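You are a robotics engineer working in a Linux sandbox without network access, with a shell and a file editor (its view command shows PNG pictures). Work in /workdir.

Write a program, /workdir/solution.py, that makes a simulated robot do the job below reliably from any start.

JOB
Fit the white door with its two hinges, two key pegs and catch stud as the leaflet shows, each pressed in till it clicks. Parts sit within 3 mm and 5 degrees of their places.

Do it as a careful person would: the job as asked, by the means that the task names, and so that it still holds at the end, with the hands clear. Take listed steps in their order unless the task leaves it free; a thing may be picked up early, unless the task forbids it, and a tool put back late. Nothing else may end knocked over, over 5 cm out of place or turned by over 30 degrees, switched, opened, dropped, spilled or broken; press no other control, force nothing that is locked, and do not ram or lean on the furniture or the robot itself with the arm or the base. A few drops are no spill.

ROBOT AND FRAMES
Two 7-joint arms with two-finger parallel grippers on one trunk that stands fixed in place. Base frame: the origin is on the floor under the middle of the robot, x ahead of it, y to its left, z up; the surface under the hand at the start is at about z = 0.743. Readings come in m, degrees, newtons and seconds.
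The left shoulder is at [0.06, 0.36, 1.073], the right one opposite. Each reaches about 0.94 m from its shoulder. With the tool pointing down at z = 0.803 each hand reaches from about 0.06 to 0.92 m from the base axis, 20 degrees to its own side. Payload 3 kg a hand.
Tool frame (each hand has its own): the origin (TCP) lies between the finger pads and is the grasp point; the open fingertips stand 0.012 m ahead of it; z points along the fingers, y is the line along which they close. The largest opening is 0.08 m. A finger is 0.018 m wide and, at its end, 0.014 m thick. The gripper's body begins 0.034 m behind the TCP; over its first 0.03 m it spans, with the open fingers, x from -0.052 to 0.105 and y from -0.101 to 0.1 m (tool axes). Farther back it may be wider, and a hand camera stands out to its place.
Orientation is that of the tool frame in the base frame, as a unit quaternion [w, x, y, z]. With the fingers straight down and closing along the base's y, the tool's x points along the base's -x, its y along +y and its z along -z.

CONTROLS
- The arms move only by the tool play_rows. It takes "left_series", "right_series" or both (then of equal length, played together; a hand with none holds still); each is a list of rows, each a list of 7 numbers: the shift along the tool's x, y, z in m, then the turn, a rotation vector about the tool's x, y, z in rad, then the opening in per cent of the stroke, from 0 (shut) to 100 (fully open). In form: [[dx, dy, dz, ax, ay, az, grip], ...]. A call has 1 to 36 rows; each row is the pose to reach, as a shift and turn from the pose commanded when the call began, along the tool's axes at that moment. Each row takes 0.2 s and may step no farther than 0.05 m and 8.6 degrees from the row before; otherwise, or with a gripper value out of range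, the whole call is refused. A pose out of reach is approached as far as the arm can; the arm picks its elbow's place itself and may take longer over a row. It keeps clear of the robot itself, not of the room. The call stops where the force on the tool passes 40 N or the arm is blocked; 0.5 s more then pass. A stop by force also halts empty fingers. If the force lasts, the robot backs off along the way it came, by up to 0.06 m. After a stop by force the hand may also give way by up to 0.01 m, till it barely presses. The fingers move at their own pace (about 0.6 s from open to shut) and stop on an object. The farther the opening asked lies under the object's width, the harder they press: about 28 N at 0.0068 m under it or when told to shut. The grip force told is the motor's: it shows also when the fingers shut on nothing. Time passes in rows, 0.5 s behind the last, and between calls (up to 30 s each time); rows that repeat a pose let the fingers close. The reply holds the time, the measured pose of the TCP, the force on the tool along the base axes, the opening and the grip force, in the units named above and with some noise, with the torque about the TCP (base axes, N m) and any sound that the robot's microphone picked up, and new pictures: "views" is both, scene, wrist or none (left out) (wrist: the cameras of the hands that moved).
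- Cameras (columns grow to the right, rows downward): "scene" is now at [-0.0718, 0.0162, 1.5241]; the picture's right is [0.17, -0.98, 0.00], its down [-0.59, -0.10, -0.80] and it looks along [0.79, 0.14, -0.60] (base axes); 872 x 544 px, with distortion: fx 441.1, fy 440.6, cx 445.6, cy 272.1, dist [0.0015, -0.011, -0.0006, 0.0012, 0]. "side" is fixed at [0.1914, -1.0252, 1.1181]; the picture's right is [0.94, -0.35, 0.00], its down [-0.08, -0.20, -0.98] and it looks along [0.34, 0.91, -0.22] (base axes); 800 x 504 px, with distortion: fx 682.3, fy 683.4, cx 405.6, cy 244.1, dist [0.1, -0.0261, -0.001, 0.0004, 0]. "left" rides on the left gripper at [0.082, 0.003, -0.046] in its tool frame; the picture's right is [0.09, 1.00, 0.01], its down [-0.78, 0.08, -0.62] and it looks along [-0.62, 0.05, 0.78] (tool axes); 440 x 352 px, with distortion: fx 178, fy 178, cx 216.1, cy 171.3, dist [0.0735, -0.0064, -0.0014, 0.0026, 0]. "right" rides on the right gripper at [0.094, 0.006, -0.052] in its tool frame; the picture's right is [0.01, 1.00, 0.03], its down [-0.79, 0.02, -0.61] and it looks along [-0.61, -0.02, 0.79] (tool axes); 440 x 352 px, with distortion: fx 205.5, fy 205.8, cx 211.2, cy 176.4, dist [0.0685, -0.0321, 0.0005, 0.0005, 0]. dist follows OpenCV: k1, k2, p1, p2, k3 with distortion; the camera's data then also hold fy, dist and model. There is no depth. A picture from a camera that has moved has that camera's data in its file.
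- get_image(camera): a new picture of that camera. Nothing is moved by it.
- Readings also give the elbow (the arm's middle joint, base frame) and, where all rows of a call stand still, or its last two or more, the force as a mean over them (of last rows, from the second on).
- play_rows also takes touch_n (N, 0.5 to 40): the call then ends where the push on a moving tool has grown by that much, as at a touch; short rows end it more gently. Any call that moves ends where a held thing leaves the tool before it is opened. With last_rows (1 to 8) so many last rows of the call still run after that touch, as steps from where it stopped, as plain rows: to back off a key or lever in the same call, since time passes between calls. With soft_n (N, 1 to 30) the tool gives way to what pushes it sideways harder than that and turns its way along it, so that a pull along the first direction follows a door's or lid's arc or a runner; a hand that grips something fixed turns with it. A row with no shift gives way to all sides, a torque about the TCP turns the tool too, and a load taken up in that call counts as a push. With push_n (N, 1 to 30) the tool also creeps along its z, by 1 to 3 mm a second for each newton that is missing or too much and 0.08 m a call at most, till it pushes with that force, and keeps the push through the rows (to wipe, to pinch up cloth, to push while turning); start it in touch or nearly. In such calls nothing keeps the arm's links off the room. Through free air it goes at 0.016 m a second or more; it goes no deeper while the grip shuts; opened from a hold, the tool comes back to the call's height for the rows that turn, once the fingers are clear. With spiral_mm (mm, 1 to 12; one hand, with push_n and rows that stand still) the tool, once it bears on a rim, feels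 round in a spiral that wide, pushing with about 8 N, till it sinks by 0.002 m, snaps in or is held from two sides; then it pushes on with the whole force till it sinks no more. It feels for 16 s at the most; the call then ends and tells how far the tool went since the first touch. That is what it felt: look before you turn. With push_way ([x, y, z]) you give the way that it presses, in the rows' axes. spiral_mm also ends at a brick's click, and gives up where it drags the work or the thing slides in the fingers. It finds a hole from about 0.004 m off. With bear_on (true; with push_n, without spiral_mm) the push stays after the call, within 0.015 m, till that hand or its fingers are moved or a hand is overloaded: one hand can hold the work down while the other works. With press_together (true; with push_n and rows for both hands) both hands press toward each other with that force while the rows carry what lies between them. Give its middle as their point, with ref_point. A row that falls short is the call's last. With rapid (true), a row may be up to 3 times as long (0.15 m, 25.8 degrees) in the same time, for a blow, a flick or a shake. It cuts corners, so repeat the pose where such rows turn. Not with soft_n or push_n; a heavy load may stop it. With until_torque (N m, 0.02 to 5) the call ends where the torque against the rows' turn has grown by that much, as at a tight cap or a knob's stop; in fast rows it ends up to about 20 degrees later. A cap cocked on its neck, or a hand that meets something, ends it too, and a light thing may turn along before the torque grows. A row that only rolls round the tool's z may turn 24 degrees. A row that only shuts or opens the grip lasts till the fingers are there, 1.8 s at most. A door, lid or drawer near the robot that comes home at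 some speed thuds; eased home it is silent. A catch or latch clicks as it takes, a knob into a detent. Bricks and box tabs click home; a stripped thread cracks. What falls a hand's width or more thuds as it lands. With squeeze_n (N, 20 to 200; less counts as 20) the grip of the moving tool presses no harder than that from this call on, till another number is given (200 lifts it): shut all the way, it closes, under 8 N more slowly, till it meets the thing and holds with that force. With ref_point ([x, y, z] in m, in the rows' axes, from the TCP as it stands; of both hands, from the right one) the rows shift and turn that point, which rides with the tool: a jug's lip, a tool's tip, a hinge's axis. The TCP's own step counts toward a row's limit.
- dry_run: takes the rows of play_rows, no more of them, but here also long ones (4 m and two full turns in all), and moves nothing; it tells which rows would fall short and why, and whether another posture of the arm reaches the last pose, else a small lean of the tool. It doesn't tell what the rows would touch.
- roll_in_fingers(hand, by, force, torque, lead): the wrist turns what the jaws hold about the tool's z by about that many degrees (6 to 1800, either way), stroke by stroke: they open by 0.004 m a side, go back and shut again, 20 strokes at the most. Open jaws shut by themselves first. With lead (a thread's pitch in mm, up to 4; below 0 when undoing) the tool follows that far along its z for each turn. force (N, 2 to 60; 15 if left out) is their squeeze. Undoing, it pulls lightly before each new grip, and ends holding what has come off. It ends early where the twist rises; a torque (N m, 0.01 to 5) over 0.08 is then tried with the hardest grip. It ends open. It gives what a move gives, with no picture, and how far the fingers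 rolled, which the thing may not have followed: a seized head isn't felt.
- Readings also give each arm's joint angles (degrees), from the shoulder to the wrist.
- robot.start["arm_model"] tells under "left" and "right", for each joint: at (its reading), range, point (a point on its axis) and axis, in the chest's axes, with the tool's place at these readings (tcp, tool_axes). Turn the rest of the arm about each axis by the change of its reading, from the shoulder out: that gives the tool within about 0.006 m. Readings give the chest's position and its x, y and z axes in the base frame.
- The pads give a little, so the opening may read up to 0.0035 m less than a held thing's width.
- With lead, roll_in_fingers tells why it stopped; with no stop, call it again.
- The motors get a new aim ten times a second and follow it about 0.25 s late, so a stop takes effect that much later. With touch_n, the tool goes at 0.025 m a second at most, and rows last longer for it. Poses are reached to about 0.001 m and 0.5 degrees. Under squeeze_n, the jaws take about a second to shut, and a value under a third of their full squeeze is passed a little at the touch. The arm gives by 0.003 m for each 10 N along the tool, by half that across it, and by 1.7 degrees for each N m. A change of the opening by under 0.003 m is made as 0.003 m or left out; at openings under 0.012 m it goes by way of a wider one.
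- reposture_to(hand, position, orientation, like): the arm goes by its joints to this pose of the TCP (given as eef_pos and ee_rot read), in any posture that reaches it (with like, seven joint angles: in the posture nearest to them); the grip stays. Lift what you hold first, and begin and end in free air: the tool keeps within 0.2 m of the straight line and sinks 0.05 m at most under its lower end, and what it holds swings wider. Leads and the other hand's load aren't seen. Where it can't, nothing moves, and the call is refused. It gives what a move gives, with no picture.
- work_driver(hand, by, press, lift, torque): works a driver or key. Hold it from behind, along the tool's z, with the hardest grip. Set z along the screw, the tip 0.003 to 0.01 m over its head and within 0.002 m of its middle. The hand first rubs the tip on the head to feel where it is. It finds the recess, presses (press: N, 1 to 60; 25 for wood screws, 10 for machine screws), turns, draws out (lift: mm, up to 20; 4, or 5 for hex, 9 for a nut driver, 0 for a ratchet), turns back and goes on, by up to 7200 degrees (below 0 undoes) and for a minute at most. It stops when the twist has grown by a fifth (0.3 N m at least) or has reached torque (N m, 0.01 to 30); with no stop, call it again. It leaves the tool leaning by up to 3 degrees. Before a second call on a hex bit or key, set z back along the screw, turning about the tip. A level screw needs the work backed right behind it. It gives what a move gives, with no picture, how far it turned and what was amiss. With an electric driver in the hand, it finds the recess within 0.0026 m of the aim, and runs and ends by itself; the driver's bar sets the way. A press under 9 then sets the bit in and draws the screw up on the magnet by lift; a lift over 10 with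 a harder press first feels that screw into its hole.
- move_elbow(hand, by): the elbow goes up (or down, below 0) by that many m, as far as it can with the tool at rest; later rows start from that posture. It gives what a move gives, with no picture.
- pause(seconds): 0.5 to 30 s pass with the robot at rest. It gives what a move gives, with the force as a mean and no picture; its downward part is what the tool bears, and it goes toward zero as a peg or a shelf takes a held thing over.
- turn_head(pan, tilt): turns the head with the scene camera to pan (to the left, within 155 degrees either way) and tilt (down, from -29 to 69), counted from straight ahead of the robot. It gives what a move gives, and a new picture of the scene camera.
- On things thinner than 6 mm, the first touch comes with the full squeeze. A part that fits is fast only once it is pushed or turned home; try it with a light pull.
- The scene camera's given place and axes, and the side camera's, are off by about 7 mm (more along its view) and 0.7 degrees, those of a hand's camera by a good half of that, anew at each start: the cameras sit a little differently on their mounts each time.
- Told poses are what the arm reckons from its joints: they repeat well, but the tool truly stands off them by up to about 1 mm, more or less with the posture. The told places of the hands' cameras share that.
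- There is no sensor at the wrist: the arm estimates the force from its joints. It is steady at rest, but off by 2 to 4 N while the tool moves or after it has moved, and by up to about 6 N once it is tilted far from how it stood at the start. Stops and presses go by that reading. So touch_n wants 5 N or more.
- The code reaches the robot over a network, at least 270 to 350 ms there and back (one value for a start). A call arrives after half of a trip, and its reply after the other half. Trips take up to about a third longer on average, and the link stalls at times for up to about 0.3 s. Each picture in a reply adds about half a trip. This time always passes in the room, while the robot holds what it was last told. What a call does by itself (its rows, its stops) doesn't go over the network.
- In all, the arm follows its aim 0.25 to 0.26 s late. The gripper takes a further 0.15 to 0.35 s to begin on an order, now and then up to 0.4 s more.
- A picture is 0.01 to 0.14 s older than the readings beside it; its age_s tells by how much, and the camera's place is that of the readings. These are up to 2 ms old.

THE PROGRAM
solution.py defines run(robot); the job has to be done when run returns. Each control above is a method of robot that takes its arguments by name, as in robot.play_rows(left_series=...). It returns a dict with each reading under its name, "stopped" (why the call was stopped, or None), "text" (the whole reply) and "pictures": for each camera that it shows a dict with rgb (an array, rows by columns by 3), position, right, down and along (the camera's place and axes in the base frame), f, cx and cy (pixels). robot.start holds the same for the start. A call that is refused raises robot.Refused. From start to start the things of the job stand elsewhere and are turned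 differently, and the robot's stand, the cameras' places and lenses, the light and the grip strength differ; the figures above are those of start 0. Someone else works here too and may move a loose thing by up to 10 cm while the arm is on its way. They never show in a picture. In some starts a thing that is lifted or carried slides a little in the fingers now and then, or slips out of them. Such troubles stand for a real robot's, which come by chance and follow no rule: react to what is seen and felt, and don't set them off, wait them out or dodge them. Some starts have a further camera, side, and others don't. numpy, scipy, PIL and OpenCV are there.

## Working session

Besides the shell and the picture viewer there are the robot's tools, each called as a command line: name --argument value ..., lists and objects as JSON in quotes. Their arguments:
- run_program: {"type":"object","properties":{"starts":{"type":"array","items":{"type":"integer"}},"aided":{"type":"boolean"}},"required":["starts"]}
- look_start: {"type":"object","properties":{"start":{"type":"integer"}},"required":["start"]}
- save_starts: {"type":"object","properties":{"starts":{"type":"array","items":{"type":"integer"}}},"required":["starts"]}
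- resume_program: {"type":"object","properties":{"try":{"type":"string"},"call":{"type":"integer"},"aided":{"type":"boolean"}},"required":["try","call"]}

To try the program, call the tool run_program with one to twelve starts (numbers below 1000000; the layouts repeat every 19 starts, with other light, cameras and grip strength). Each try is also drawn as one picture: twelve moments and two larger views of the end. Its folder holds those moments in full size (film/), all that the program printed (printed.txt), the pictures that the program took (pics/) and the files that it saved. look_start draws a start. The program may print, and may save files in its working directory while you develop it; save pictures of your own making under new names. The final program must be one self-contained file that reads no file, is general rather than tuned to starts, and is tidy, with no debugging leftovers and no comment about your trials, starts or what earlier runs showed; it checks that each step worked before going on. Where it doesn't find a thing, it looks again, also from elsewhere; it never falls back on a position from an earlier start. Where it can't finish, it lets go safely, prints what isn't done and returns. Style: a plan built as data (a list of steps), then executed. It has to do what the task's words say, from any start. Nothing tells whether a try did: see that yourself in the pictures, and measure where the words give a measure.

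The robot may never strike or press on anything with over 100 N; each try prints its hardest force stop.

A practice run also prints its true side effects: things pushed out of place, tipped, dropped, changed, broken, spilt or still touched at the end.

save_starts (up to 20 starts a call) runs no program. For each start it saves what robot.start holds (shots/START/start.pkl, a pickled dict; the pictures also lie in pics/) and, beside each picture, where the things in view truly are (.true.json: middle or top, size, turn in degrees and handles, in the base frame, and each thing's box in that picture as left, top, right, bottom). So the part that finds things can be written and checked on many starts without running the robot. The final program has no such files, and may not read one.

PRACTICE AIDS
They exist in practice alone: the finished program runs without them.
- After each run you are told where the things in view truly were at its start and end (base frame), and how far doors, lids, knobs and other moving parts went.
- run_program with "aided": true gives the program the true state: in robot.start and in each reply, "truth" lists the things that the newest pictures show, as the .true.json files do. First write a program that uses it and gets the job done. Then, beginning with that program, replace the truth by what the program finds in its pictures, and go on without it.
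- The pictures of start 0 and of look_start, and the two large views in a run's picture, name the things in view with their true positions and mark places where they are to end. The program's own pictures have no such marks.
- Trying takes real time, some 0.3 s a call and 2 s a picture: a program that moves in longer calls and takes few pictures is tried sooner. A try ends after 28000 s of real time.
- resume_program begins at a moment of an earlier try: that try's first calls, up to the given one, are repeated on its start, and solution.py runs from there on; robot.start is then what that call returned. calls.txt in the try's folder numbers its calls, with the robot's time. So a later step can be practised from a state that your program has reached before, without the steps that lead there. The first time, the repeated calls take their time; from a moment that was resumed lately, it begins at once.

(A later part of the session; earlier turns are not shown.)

View /workdir/pics/m0.png

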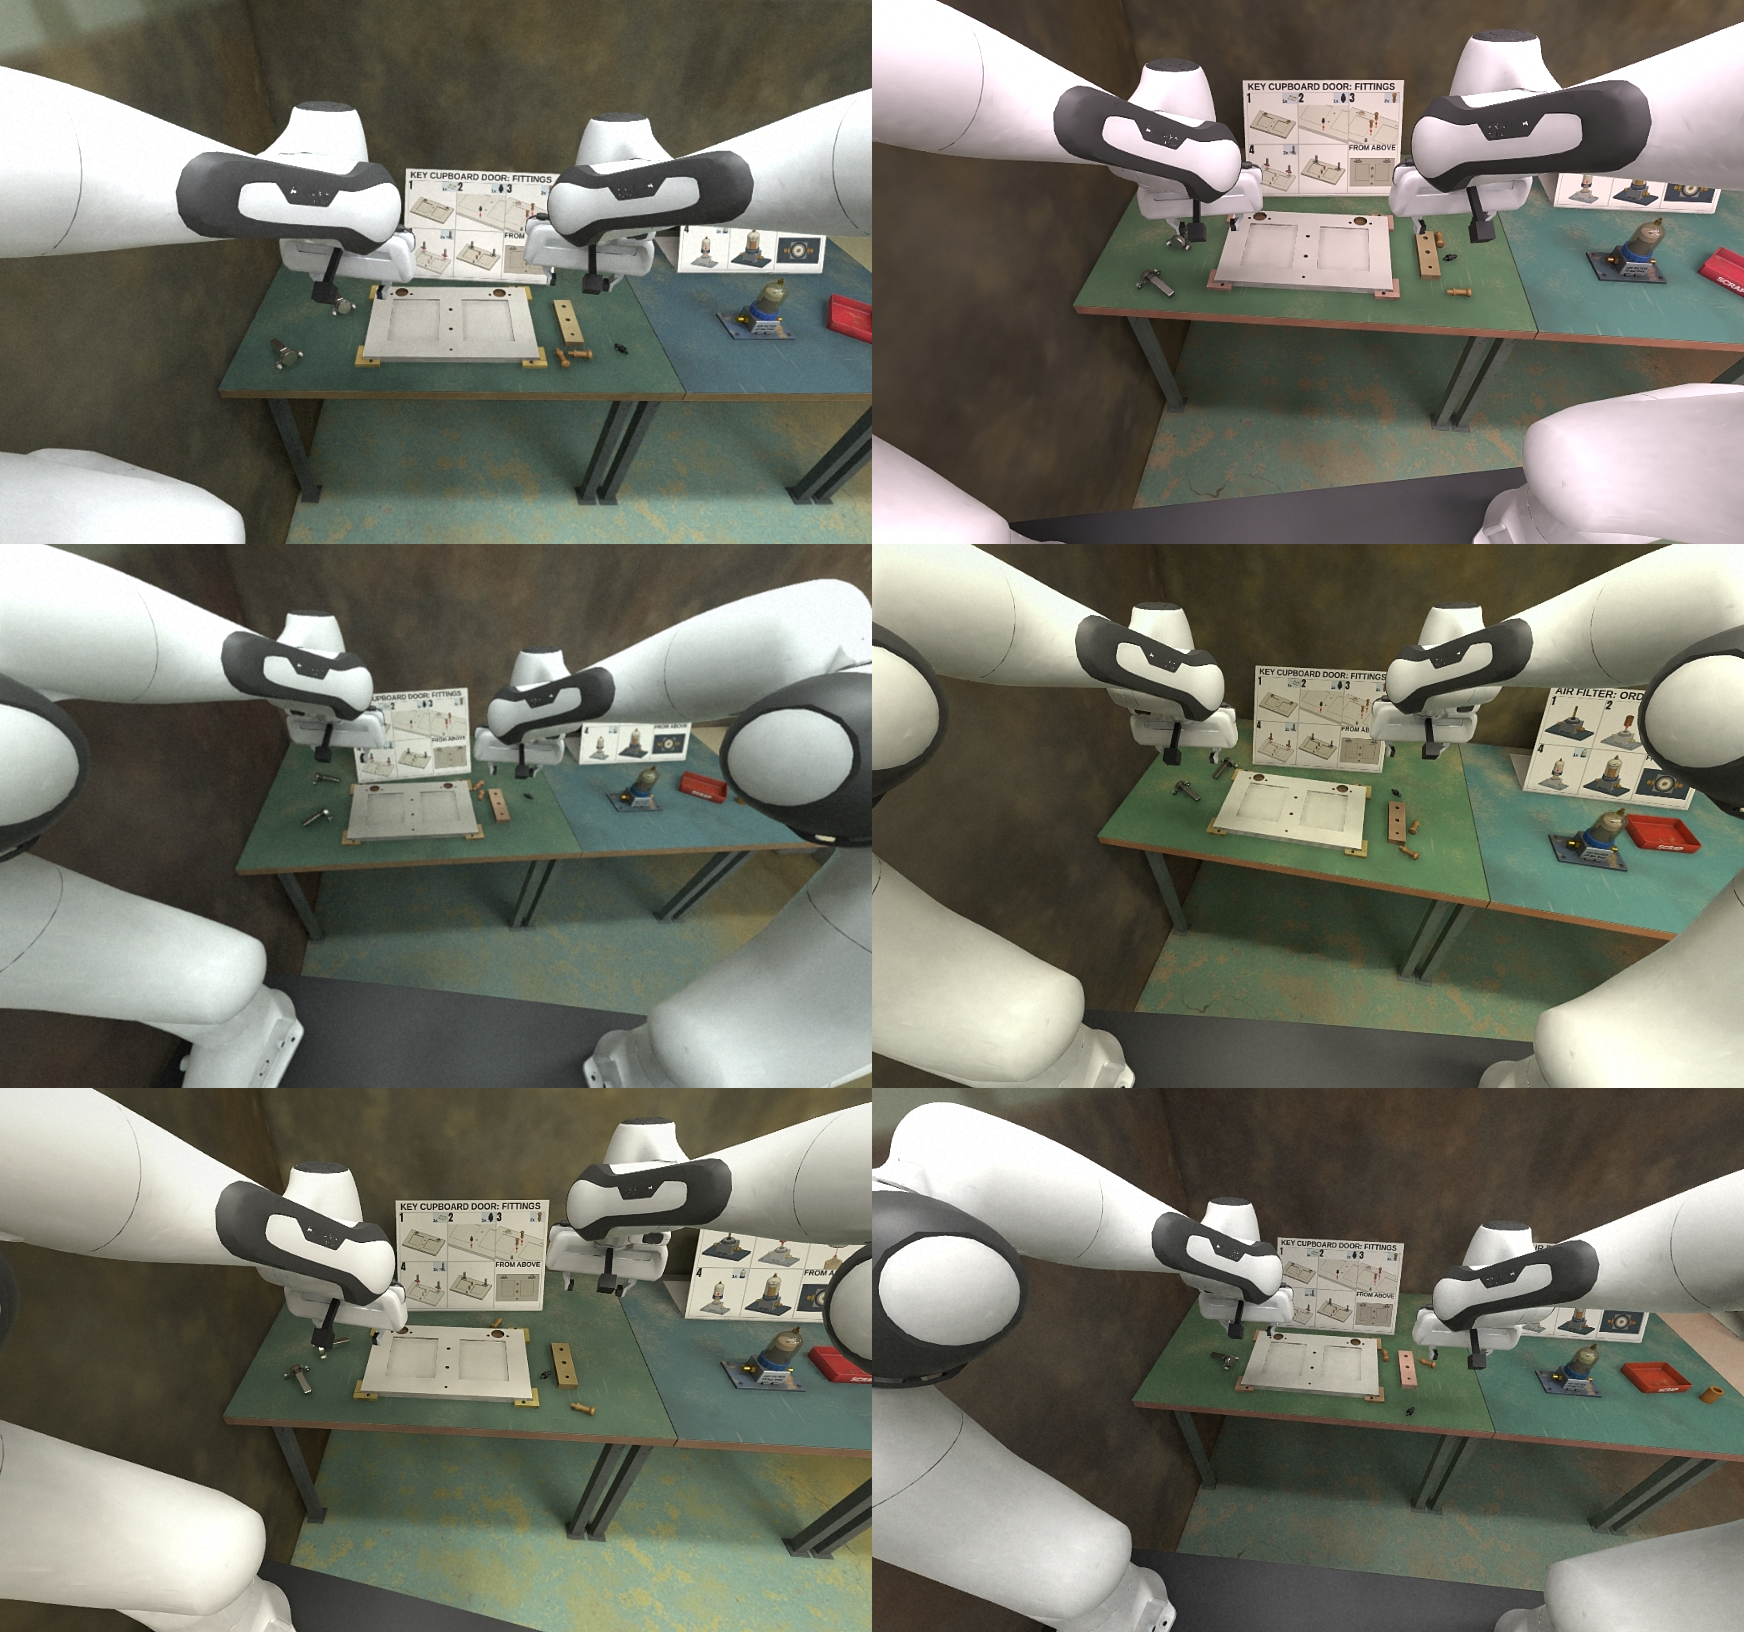

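```bash
cd /workdir; mkdir -p dev; cat > dev/lib0.py <<'E'
import numpy as np, cv2, pickle
from scipy.spatial.transform import Rotation as Rot
def unit(v):
    v=np.asarray(v,float); return v/np.linalg.norm(v)
def q2R(q): return Rot.from_quat([q[1],q[2],q[3],q[0]]).as_matrix()
def R2q(R):
    q=Rot.from_matrix(R).as_quat(); return [q[3],q[0],q[1],q[2]]
def rot(axis,deg): return Rot.from_rotvec(unit(axis)*np.radians(deg)).as_matrix()
X,Y,Z=np.eye(3)
DOWN=np.diag([-1.,1,-1])
class Bot:
    def __init__(s,robot):
        s.r=robot; s.last=robot.start
        s.cmd={h:s.pose(h) for h in('left','right')}
        s.grip={h:min(100,s.last[h+'_width']/0.08*100) for h in('left','right')}
        s.n=0
        s.cam={}
        for h in('left','right'):
            if h in s.last['pictures']: s.setcam(h,s.last['pictures'][h])
    def setcam(s,h,c):
        p,R=s.pose(h)
        s.cam[h]=(R.T@(c['position']-p),R.T@np.array([c['right'],c['down'],c['along']]).T)
    def pose(s,h): return np.array(s.last[h+'_eef_pos']),q2R(s.last[h+'_ee_rot'])
    def move(s,h,p=None,R=None,grip=None,step=0.04,turn=7.5,hold=0,**kw):
        p0,R0=s.cmd[h]
        p=p0 if p is None else np.array(p,float); R=R0 if R is None else R
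        if grip is not None: s.grip[h]=grip
        rv=Rot.from_matrix(R0.T@R).as_rotvec(); d=R0.T@(p-p0)
        n=int(max(1,np.ceil(np.linalg.norm(d)/step),np.ceil(np.degrees(np.linalg.norm(rv))/turn)))
        n=min(n,36-hold)
        rows=[[*(d*min(1,(i+1)/n)),*(rv*min(1,(i+1)/n)),s.grip[h]] for i in range(n+hold)]
        rows=[[float(x) for x in r] for r in rows]
        s.last=s.r.play_rows(**{h+'_series':rows},**kw)
        s.cmd[h]=(p,R)
        pm,Rm=s.pose(h)
        e=np.linalg.norm(pm-p); a=np.degrees(Rot.from_matrix(R.T@Rm).magnitude())
        if s.last['stopped'] or e>0.003 or a>1.5:
            print('!!',h,'stopped',s.last['stopped'],'err',np.round(pm-p,4),round(a,2)); print(s.last['text'])
            s.cmd[h]=(pm,Rm)
        return s.last
    def look(s,h,target,dist,R,name=''):
        cp,cR=s.cam[h]
        p=np.array(target)-R@cR[:,2]*dist-R@cp
        r=s.move(h,p,R,hold=1,views='wrist')
        s.save(r,name)
        return r
    def save(s,r,name):
        pickle.dump(r,open(f'r{s.n:02d}_{name}.pkl','wb')); s.n+=1
E
cat > dev/ex1.py <<'E'
def run(robot):
    b=Bot(robot)
    print(robot.start['truth'])
    print([a for a in dir(robot)])
    T=robot.start['truth']
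    door=[t for t in T if 'door' in t['name']][0]
    c=np.array(door['centre']); Rd=rot(Z,door['yaw']+90)
    # leaflet
    b.look('left',c+Rd@[0,0.35,0],0.35,Rd@DOWN,'away')
    for dy in(-0.12,0.0,):
      for dz,dx in((0.17,0.26),(0.08,0.21)):
        r=b.look('right',c+Rd@[dx,dy-0.05,dz],0.2,Rd@rot(Y,-20)@DOWN,'leaf')
    print(r['text']); print(r['truth'])
    b.move('right',c+Rd@[-0.1,-0.2,0.2],Rd@DOWN)
    r=b.look('right',c+Rd@[-0.03,0,0],0.2,Rd@rot(Y,25)@DOWN,'door')
    r=b.look('right',c+Rd@[0.1,-0.13,0],0.15,Rd@rot(Y,10)@DOWN,'door')
    b.move('right',c+Rd@[-0.0,-0.2,0.2],Rd@DOWN)
    for t in T:
        if 'peg' in t['name'] or 'stud' in t['name']:
            b.look('right',t['centre'],0.11,Rd@rot(Y,38)@DOWN,t['name'][-3:])
    b.look('right',c+Rd@[0,-0.29,0],0.15,Rd@rot(Y,38)@DOWN,'block')
    b.move('right',c+Rd@[-0.1,-0.3,0.25],Rd@DOWN)
    t=[t for t in T if 'hinge' in t['name']][0]
    b.look('left',t['centre'],0.12,Rd@rot(Y,38)@DOWN,'hinge')
    for a in(0,-45,-90,-135,-60,0,45,90):
        b.look('left',t['centre'],0.14,rot(Z,a)@Rd@DOWN,'hinge')
E
cat dev/lib0.py dev/ex1.py > solution.py
```

```text
(no output)
```

run_program --starts '[1]' --aided true

```text
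start 1: the program ran to its end; ended at 55 s after 23 calls; force stops 2, the hardest at 131 N; side effects: none; picture: runs/003_start1/film.png
truly, at the start (base frame, m): catch stud middle [0.647, -0.421, 0.746], turned -137.0 degrees; key peg middle [0.538, -0.406, 0.747], turned 161.0 degrees; key peg middle [0.713, -0.414, 0.747], turned -94.0 degrees; cup hinge middle [0.788, 0.218, 0.747], turned 70.0 degrees; cup hinge middle [0.623, 0.261, 0.747], turned -42.0 degrees; key cupboard door middle [0.711, -0.082, 0.747], turned -100.0 degrees
truly, at the end (base frame, m): catch stud middle [0.647, -0.421, 0.746], turned -137.0 degrees; key peg middle [0.538, -0.406, 0.747], turned 161.0 degrees; key peg middle [0.713, -0.414, 0.747], turned -94.0 degrees; cup hinge middle [0.788, 0.218, 0.747], turned 70.0 degrees; cup hinge middle [0.623, 0.261, 0.747], turned -42.0 degrees; key cupboard door middle [0.711, -0.082, 0.747], turned -100.0 degrees; fittings leaflet middle [1.018, -0.156, 0.87], turned -95.0 degrees
rce: [-20.2, -0.9, 17.2]
right_moment: [0.53, 0.15, 0.76]
right_width: 0.0798
right_gripper_force: 0.1
right_joint angles: [-6.6, 78.8, 2.2, 33.3, 0.4, 106.1, 2.8]
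right_elbow: [0.3842, -0.395, 1.0538]
right hand out of reach, approached as far as the arm can: row 2 (row 2: the arm is stretched; short by 0.005 m and 0.0 degrees)
right joints allow a turn about the tool's z of: [120.0, -220.0]
chest position: [-0.0009, 0.0003, 1.073]
chest axes: [[1.0, 0.0, 0.0008], [0.0, 1.0, -0.0003], [-0.0008, 0.0003, 1.0]]
head pan, tilt: [-5.4, 45.8]
stops so far: 2, the hardest at 131 N
!! right stopped None err [ 0.0048  0.0006 -0.0048] 1.39
clock: 28.7
left_eef_pos: [0.6613, 0.2745, 0.9877]
left_ee_rot: [-0.001, 0.086, 0.996, -0.002]
left_ft_force: [-1.0, 0.3, 0.5]
left_moment: [-0.02, -0.05, 0.01]
left_width: 0.0801
left_gripper_force: 0.0
left_joint angles: [8.6, 15.1, -0.5, 111.4, 0.4, 53.6, -2.2]
left_elbow: [0.22, 0.3372, 1.3568]
right_eef_pos: [0.7027, -0.3722, 0.7991]
right_ee_rot: [-0.319, 0.093, 0.943, 0.026]
right_ft_force: [0.3, -1.8, 0.4]
right_moment: [0.03, -0.13, 0.01]
right_width: 0.0801
right_gripper_force: 0.1
right_joint angles: [-4.4, 65.0, 3.1, 54.2, 2.2, 97.8, 8.8]
right_elbow: [0.3811, -0.3801, 1.1322]
right joints allow a turn about the tool's z of: [120.0, -230.0]
chest position: [0.0002, -0.0, 1.0732]
chest axes: [[1.0, 0.0, 0.0], [0.0, 1.0, 0.0], [0.0, 0.0, 1.0]]
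head pan, tilt: [-5.4, 45.8]
stops so far: 2, the hardest at 131 N
!! left stopped None err [-0.0694  0.0277  0.0838] 14.98
clock: 33.8
left_eef_pos: [0.7659, 0.2321, 0.8591]
left_ee_rot: [-0.199, 0.084, 0.976, 0.015]
left_ft_force: [0.3, 1.0, -0.2]
left_moment: [-0.02, 0.23, 0.06]
left_width: 0.0801
left_gripper_force: 0.0
left_joint angles: [10.1, 70.4, 0.3, 34.2, 0.2, 98.4, 0.3]
left_elbow: [0.38, 0.303, 1.1009]
left hand out of reach, approached as far as the arm can: row 5 (row 5: the arm is stretched; short by 0.006 m and 1.0 degrees)
right_eef_pos: [0.5605, -0.3588, 0.9978]
right_ee_rot: [0.0, 0.091, 0.996, -0.003]
right_ft_force: [-0.2, -1.0, 0.2]
right_moment: [-0.07, -0.06, 0.14]
right_width: 0.0801
right_gripper_force: 0.1
right_joint angles: [-3.0, -2.6, 3.3, 133.3, -0.2, 49.4, 10.8]
right_elbow: [0.128, -0.3591, 1.3919]
left joints allow a turn about the tool's z of: [210.0, -120.0]
chest position: [-0.0002, -0.0002, 1.0732]
chest axes: [[1.0, 0.0, 0.0003], [0.0, 1.0, 0.0002], [-0.0003, -0.0002, 1.0]]
head pan, tilt: [-5.4, 45.8]
stops so far: 2, the hardest at 131 N
```

```bash
cd /workdir/runs/003_start1; ls . pics; cat calls.txt | cut -c1-200; grep -v -E "^(left_|chest|head)" printed.txt | cut -c1-900 | head -70
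```

```text
.:
calls.txt
film
film.png
pics
printed.txt
r00_away.pkl
r01_leaf.pkl
r02_leaf.pkl
r03_leaf.pkl
r04_leaf.pkl
r05_door.pkl
r06_door.pkl
r07_tud.pkl
r08_peg.pkl
r09_peg.pkl
r10_block.pkl
r11_hinge.pkl
r12_hinge.pkl
r13_hinge.pkl
r14_hinge.pkl
r15_hinge.pkl
r16_hinge.pkl
r17_hinge.pkl
r18_hinge.pkl
r19_hinge.pkl
solution.py

pics:
000_left.json
000_left.png
000_right.json
000_right.png
000_scene.json
000_scene.png
000_side.json
000_side.png
001_left.json
001_left.png
002_right.json
002_right.png
004_right.json
004_right.png
005_right.json
005_right.png
006_right.json
006_right.png
009_right.json
009_right.png
010_right.json
010_right.png
013_right.json
013_right.png
014_right.json
014_right.png
016_right.json
016_right.png
017_right.json
017_right.png
020_left.json
020_left.png
021_left.json
021_left.png
022_left.json
022_left.png
024_left.json
024_left.png
025_left.json
025_left.png
026_left.json
026_left.png
028_left.json
028_left.png
029_left.json
029_left.png
031_left.json
031_left.png
1 2.2 s play_rows
2 5.6 s play_rows
3 7.4 s play_rows
4 9.5 s play_rows
5 11.3 s play_rows
6 13.9 s play_rows
7 16.1 s play_rows
8 18.4 s play_rows
9 21.2 s play_rows
10 23.4 s play_rows
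11 24.8 s play_rows
12 26.3 s play_rows
13 28.7 s play_rows
14 31.9 s play_rows
15 33.8 s play_rows
16 35.8 s play_rows
17 38.4 s play_rows
18 40.7 s play_rows
19 43.3 s play_rows
20 46.5 s play_rows
21 49.2 s play_rows
22 51.8 s play_rows
23 54.2 s play_rows
[{'name': 'catch stud', 'centre': [0.647, -0.421, 0.746], 'size': [0.016, 0.016, 0.037], 'yaw': -137.0, 'tilt': 90, 'foot_top_z': [0.738, 0.754]}, {'name': 'key peg', 'centre': [0.538, -0.406, 0.747], 'size': [0.021, 0.021, 0.053], 'yaw': 161.0, 'tilt': 87, 'foot_top_z': [0.733, 0.761]}, {'name': 'key peg', 'centre': [0.713, -0.414, 0.747], 'size': [0.021, 0.021, 0.053], 'yaw': -94.0, 'tilt': 87, 'foot_top_z': [0.733, 0.761]}, {'name': 'cup hinge', 'centre': [0.788, 0.218, 0.747], 'size': [0.068, 0.034, 0.087], 'yaw': 70.0, 'tilt': 103, 'foot_top_z': [0.721, 0.774]}, {'name': 'cup hinge', 'centre': [0.623, 0.261, 0.747], 'size': [0.068, 0.034, 0.087], 'yaw': -42.0, 'tilt': 103, 'foot_top_z': [0.721, 0.774]}, {'name': 'key cupboard door', 'centre': [0.711, -0.082, 0.747], 'size': [0.4, 0.25, 0.018], 'yaw': -100.0, 'tilt': 0, 'foot_top_z': [0.738, 0.756]}]
['Refused', '__class__', '__copy__', '__deepcopy__', '__delattr__', '__dict__', '__dir__', '__doc__', '__eq__', '__firstlineno__', '__format__', '__ge__', '__getattr__', '__getattribute__', '__getstate__', '__gt__', '__hash__', '__init__', '__init_subclass__', '__le__', '__lt__', '__module__', '__ne__', '__new__', '__reduce__', '__reduce_ex__', '__repr__', '__setattr__', '__sizeof__', '__static_attributes__', '__str__', '__subclasshook__', '__weakref__', '_answer', '_n', 'start']
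clock: 11.3
right_eef_pos: [0.8393, -0.1549, 0.915]
right_ee_rot: [0.172, 0.087, 0.981, -0.017]
right_ft_force: [0.3, -0.4, -0.1]
right_moment: [-0.15, 0.03, 0.09]
right_width: 0.0801
right_gripper_force: 0.1
right_joint angles: [15.9, 48.3, -0.1, 74.1, -13.5, 40.4, 35.1]
right_elbow: [0.3398, -0.2799, 1.2211]
right joints allow a turn about the tool's z of: [110.0, -260.0]
[{'name': 'catch stud', 'centre': [0.647, -0.421, 0.746], 'size': [0.016, 0.016, 0.037], 'yaw': -137.0, 'tilt': 90, 'foot_top_z': [0.738, 0.754]}, {'name': 'key peg', 'centre': [0.538, -0.406, 0.747], 'size': [0.021, 0.021, 0.053], 'yaw': 161.0, 'tilt': 87, 'foot_top_z': [0.733, 0.761]}, {'name': 'key peg', 'centre': [0.713, -0.414, 0.747], 'size': [0.021, 0.021, 0.053], 'yaw': -94.0, 'tilt': 87, 'foot_top_z': [0.733, 0.761]}, {'name': 'cup hinge', 'centre': [0.788, 0.218, 0.747], 'size': [0.068, 0.034, 0.087], 'yaw': 70.0, 'tilt': 103, 'foot_top_z': [0.721, 0.774]}, {'name': 'cup hinge', 'centre': [0.623, 0.261, 0.747], 'size': [0.068, 0.034, 0.087], 'yaw': -42.0, 'tilt': 103, 'foot_top_z': [0.721, 0.774]}, {'name': 'fittings leaflet', 'centre': [1.018, -0.156, 0.87], 'size': [0.42, 0.193, 0.265], 'yaw': -95.0, 'tilt': 0, 'foot_top_z': [0.738, 1.003]}, {'name': 'key cupboard door', 'cen
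!! right stopped stopped in row 7 (right hand): the force on the tool passed its limit at 131 N (the readings are from after the stop); the commanded pose is now the measured one err [-0.0002  0.0066  0.0077] 1.86
clock: 23.4
right_eef_pos: [0.6846, -0.4188, 0.7706]
right_ee_rot: [-0.309, 0.082, 0.947, 0.03]
right_ft_force: [-1.4, -0.7, 5.4]
right_moment: [0.06, 0.12, 0.03]
right_width: 0.0801
right_gripper_force: 0.0
right_joint angles: [-7.6, 62.4, 2.2, 63.4, 0.8, 90.3, 3.8]
right_elbow: [0.3758, -0.3991, 1.1463]
right joints allow a turn about the tool's z of: [130.0, -230.0]
stops so far: 1, the hardest at 131 N
stopped in row 7 (right hand): the force on the tool passed its limit at 131 N (the readings are from after the stop); the commanded pose is now the measured one
!! right stopped stopped in row 3 (right hand): the force on the tool passed its limit at 40 N (the readings are from after the stop); the commanded pose is now the measured one err [ 0.0827 -0.0075  0.0066] 1.83
clock: 24.8
right_eef_pos: [0.6585, -0.4179, 0.7705]
right_ee_rot: [-0.31, 0.084, 0.947, 0.033]
right_ft_force: [1.1, -0.8, 3.3]
right_moment: [0.13, 0.0, -0.03]
right_width: 0.0801
right_gripper_force: 0.0
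right_joint angles: [-8.1, 56.4, 2.2, 74.7, 1.1, 85.1, 3.5]
right_elbow: [0.3659, -0.4, 1.179]
right joints allow a turn about the tool's z of: [130.0, -230.0]
stops so far: 2, the hardest at 131 N
stopped in row 3 (right hand): the force on the tool passed its limit at 40 N (the readings are from after the stop); the commanded pose is now the measured one
!! right stopped None err [-0.0395  0.0009  0.0061] 1.57
clock: 26.3
right_eef_pos: [0.7113, -0.4175, 0.77]
right_ee_rot: [-0.325, 0.069, 0.943, 0.031]
right_ft_force: [-20.2, -0.9, 17.2]
right_moment: [0.53, 0.15, 0.76]
right_width: 0.0798
right_gripper_force: 0.1
right_joint angles: [-6.6, 78.8, 2.2, 33.3, 0.4, 106.1, 2.8]
right_elbow: [0.3842, -0.395, 1.0538]
right hand out of reach, approached as far as the arm can: row 2 (row 2: the arm is stretched; short by 0.005 m and 0.0 degrees)
right joints allow a turn about the tool's z of: [120.0, -220.0]
stops so far: 2, the hardest at 131 N
!! right stopped None err [ 0.0048  0.0006 -0.0048] 1.39
clock: 28.7
right_eef_pos: [0.7027, -0.3722, 0.7991]
right_ee_rot: [-0.319, 0.093, 0.943, 0.026]
right_ft_force: [0.3, -1.8, 0.4]
right_moment: [0.03, -0.13, 0.01]
right_width: 0.0801
right_gripper_force: 0.1
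right_joint angles: [-4.4, 65.0, 3.1, 54.2, 2.2, 97.8, 8.8]
right_elbow: [0.3811, -0.3801, 1.1322]
right joints allow a turn about the tool's z of: [120.0, -230.0]
stops so far: 2, the hardest at 131 N
!! left stopped None err [-0.0694  0.0277  0.0838] 14.98
clock: 33.8
left hand out of reach, approached as far as the arm can: row 5 (row 5: the arm is stretched; short by 0.006 m and 1.0 degrees)
right_eef_pos: [0.5605, -0.3588, 0.9978]
right_ee_rot: [0.0, 0.091, 0.996, -0.003]
right_ft_force: [-0.2, -1.0, 0.2]
```

View /workdir/runs/003_start1/film.png

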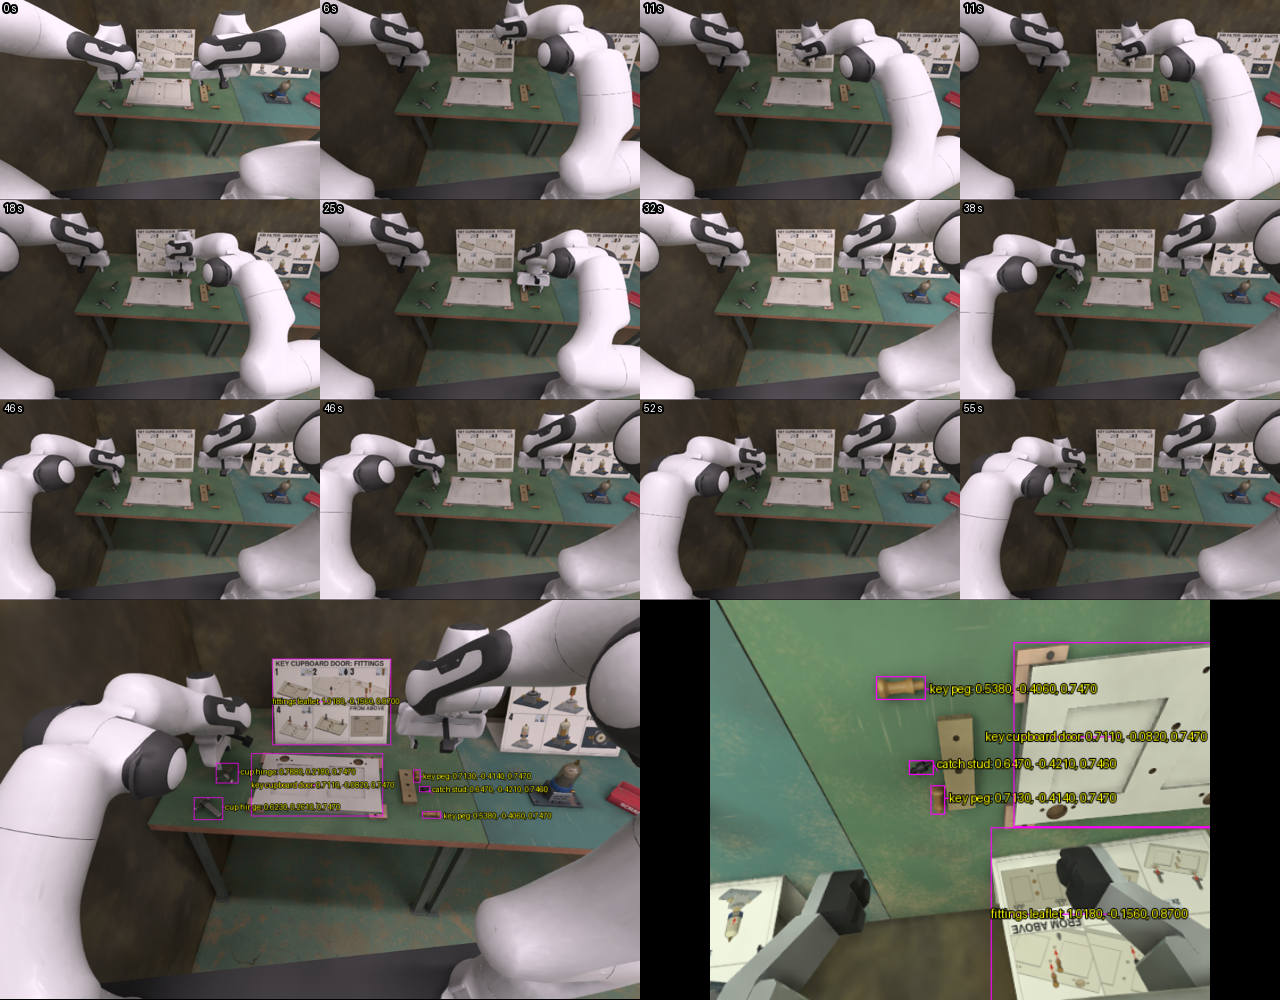

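```bash
cd /workdir; cat > dev/mont.py <<'E'
import sys,pickle,cv2,numpy as np,glob
# usage: mont.py out cols scale rot(0/1) files...
out,cols,sc,ro=sys.argv[1],int(sys.argv[2]),float(sys.argv[3]),int(sys.argv[4])
ims=[]
crop=None
for f in sys.argv[5:]:
    if f.startswith('crop='):
        crop=eval(f[5:]); continue
    if f.endswith('.pkl'):
        L=[p['rgb'][:,:,::-1] for p in pickle.load(open(f,'rb'))['pictures'].values()]
    else: L=[cv2.imread(f)]
    for i in L:
        if crop: i=i[crop[1]:crop[3],crop[0]:crop[2]]
        if ro: i=i[::-1,::-1]
        i=cv2.resize(np.ascontiguousarray(i),None,fx=sc,fy=sc,interpolation=cv2.INTER_CUBIC)
        cv2.putText(i,f.split('/')[-1][:-4],(3,12),0,0.4,(0,255,255),1)
        ims.append(i)
H=max(i.shape[0] for i in ims);W=max(i.shape[1] for i in ims)
ims=[cv2.copyMakeBorder(i,0,H-i.shape[0],0,W-i.shape[1],0) for i in ims]
while len(ims)%cols: ims.append(ims[0]*0)
cv2.imwrite(out,np.vstack([np.hstack(ims[i:i+cols]) for i in range(0,len(ims),cols)]))
E
R=runs/003_start1
python3 dev/mont.py pics/a.png 2 2 1 $R/r0[1-4]*.pkl
python3 dev/mont.py pics/b.png 3 1.5 1 $R/r0[5-9]*.pkl $R/r10*.pkl
python3 dev/mont.py pics/c.png 3 2.5 1 "crop=(110,85,330,265)" $R/r1[1-9]*.pkl
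```

```text
(no output)
```

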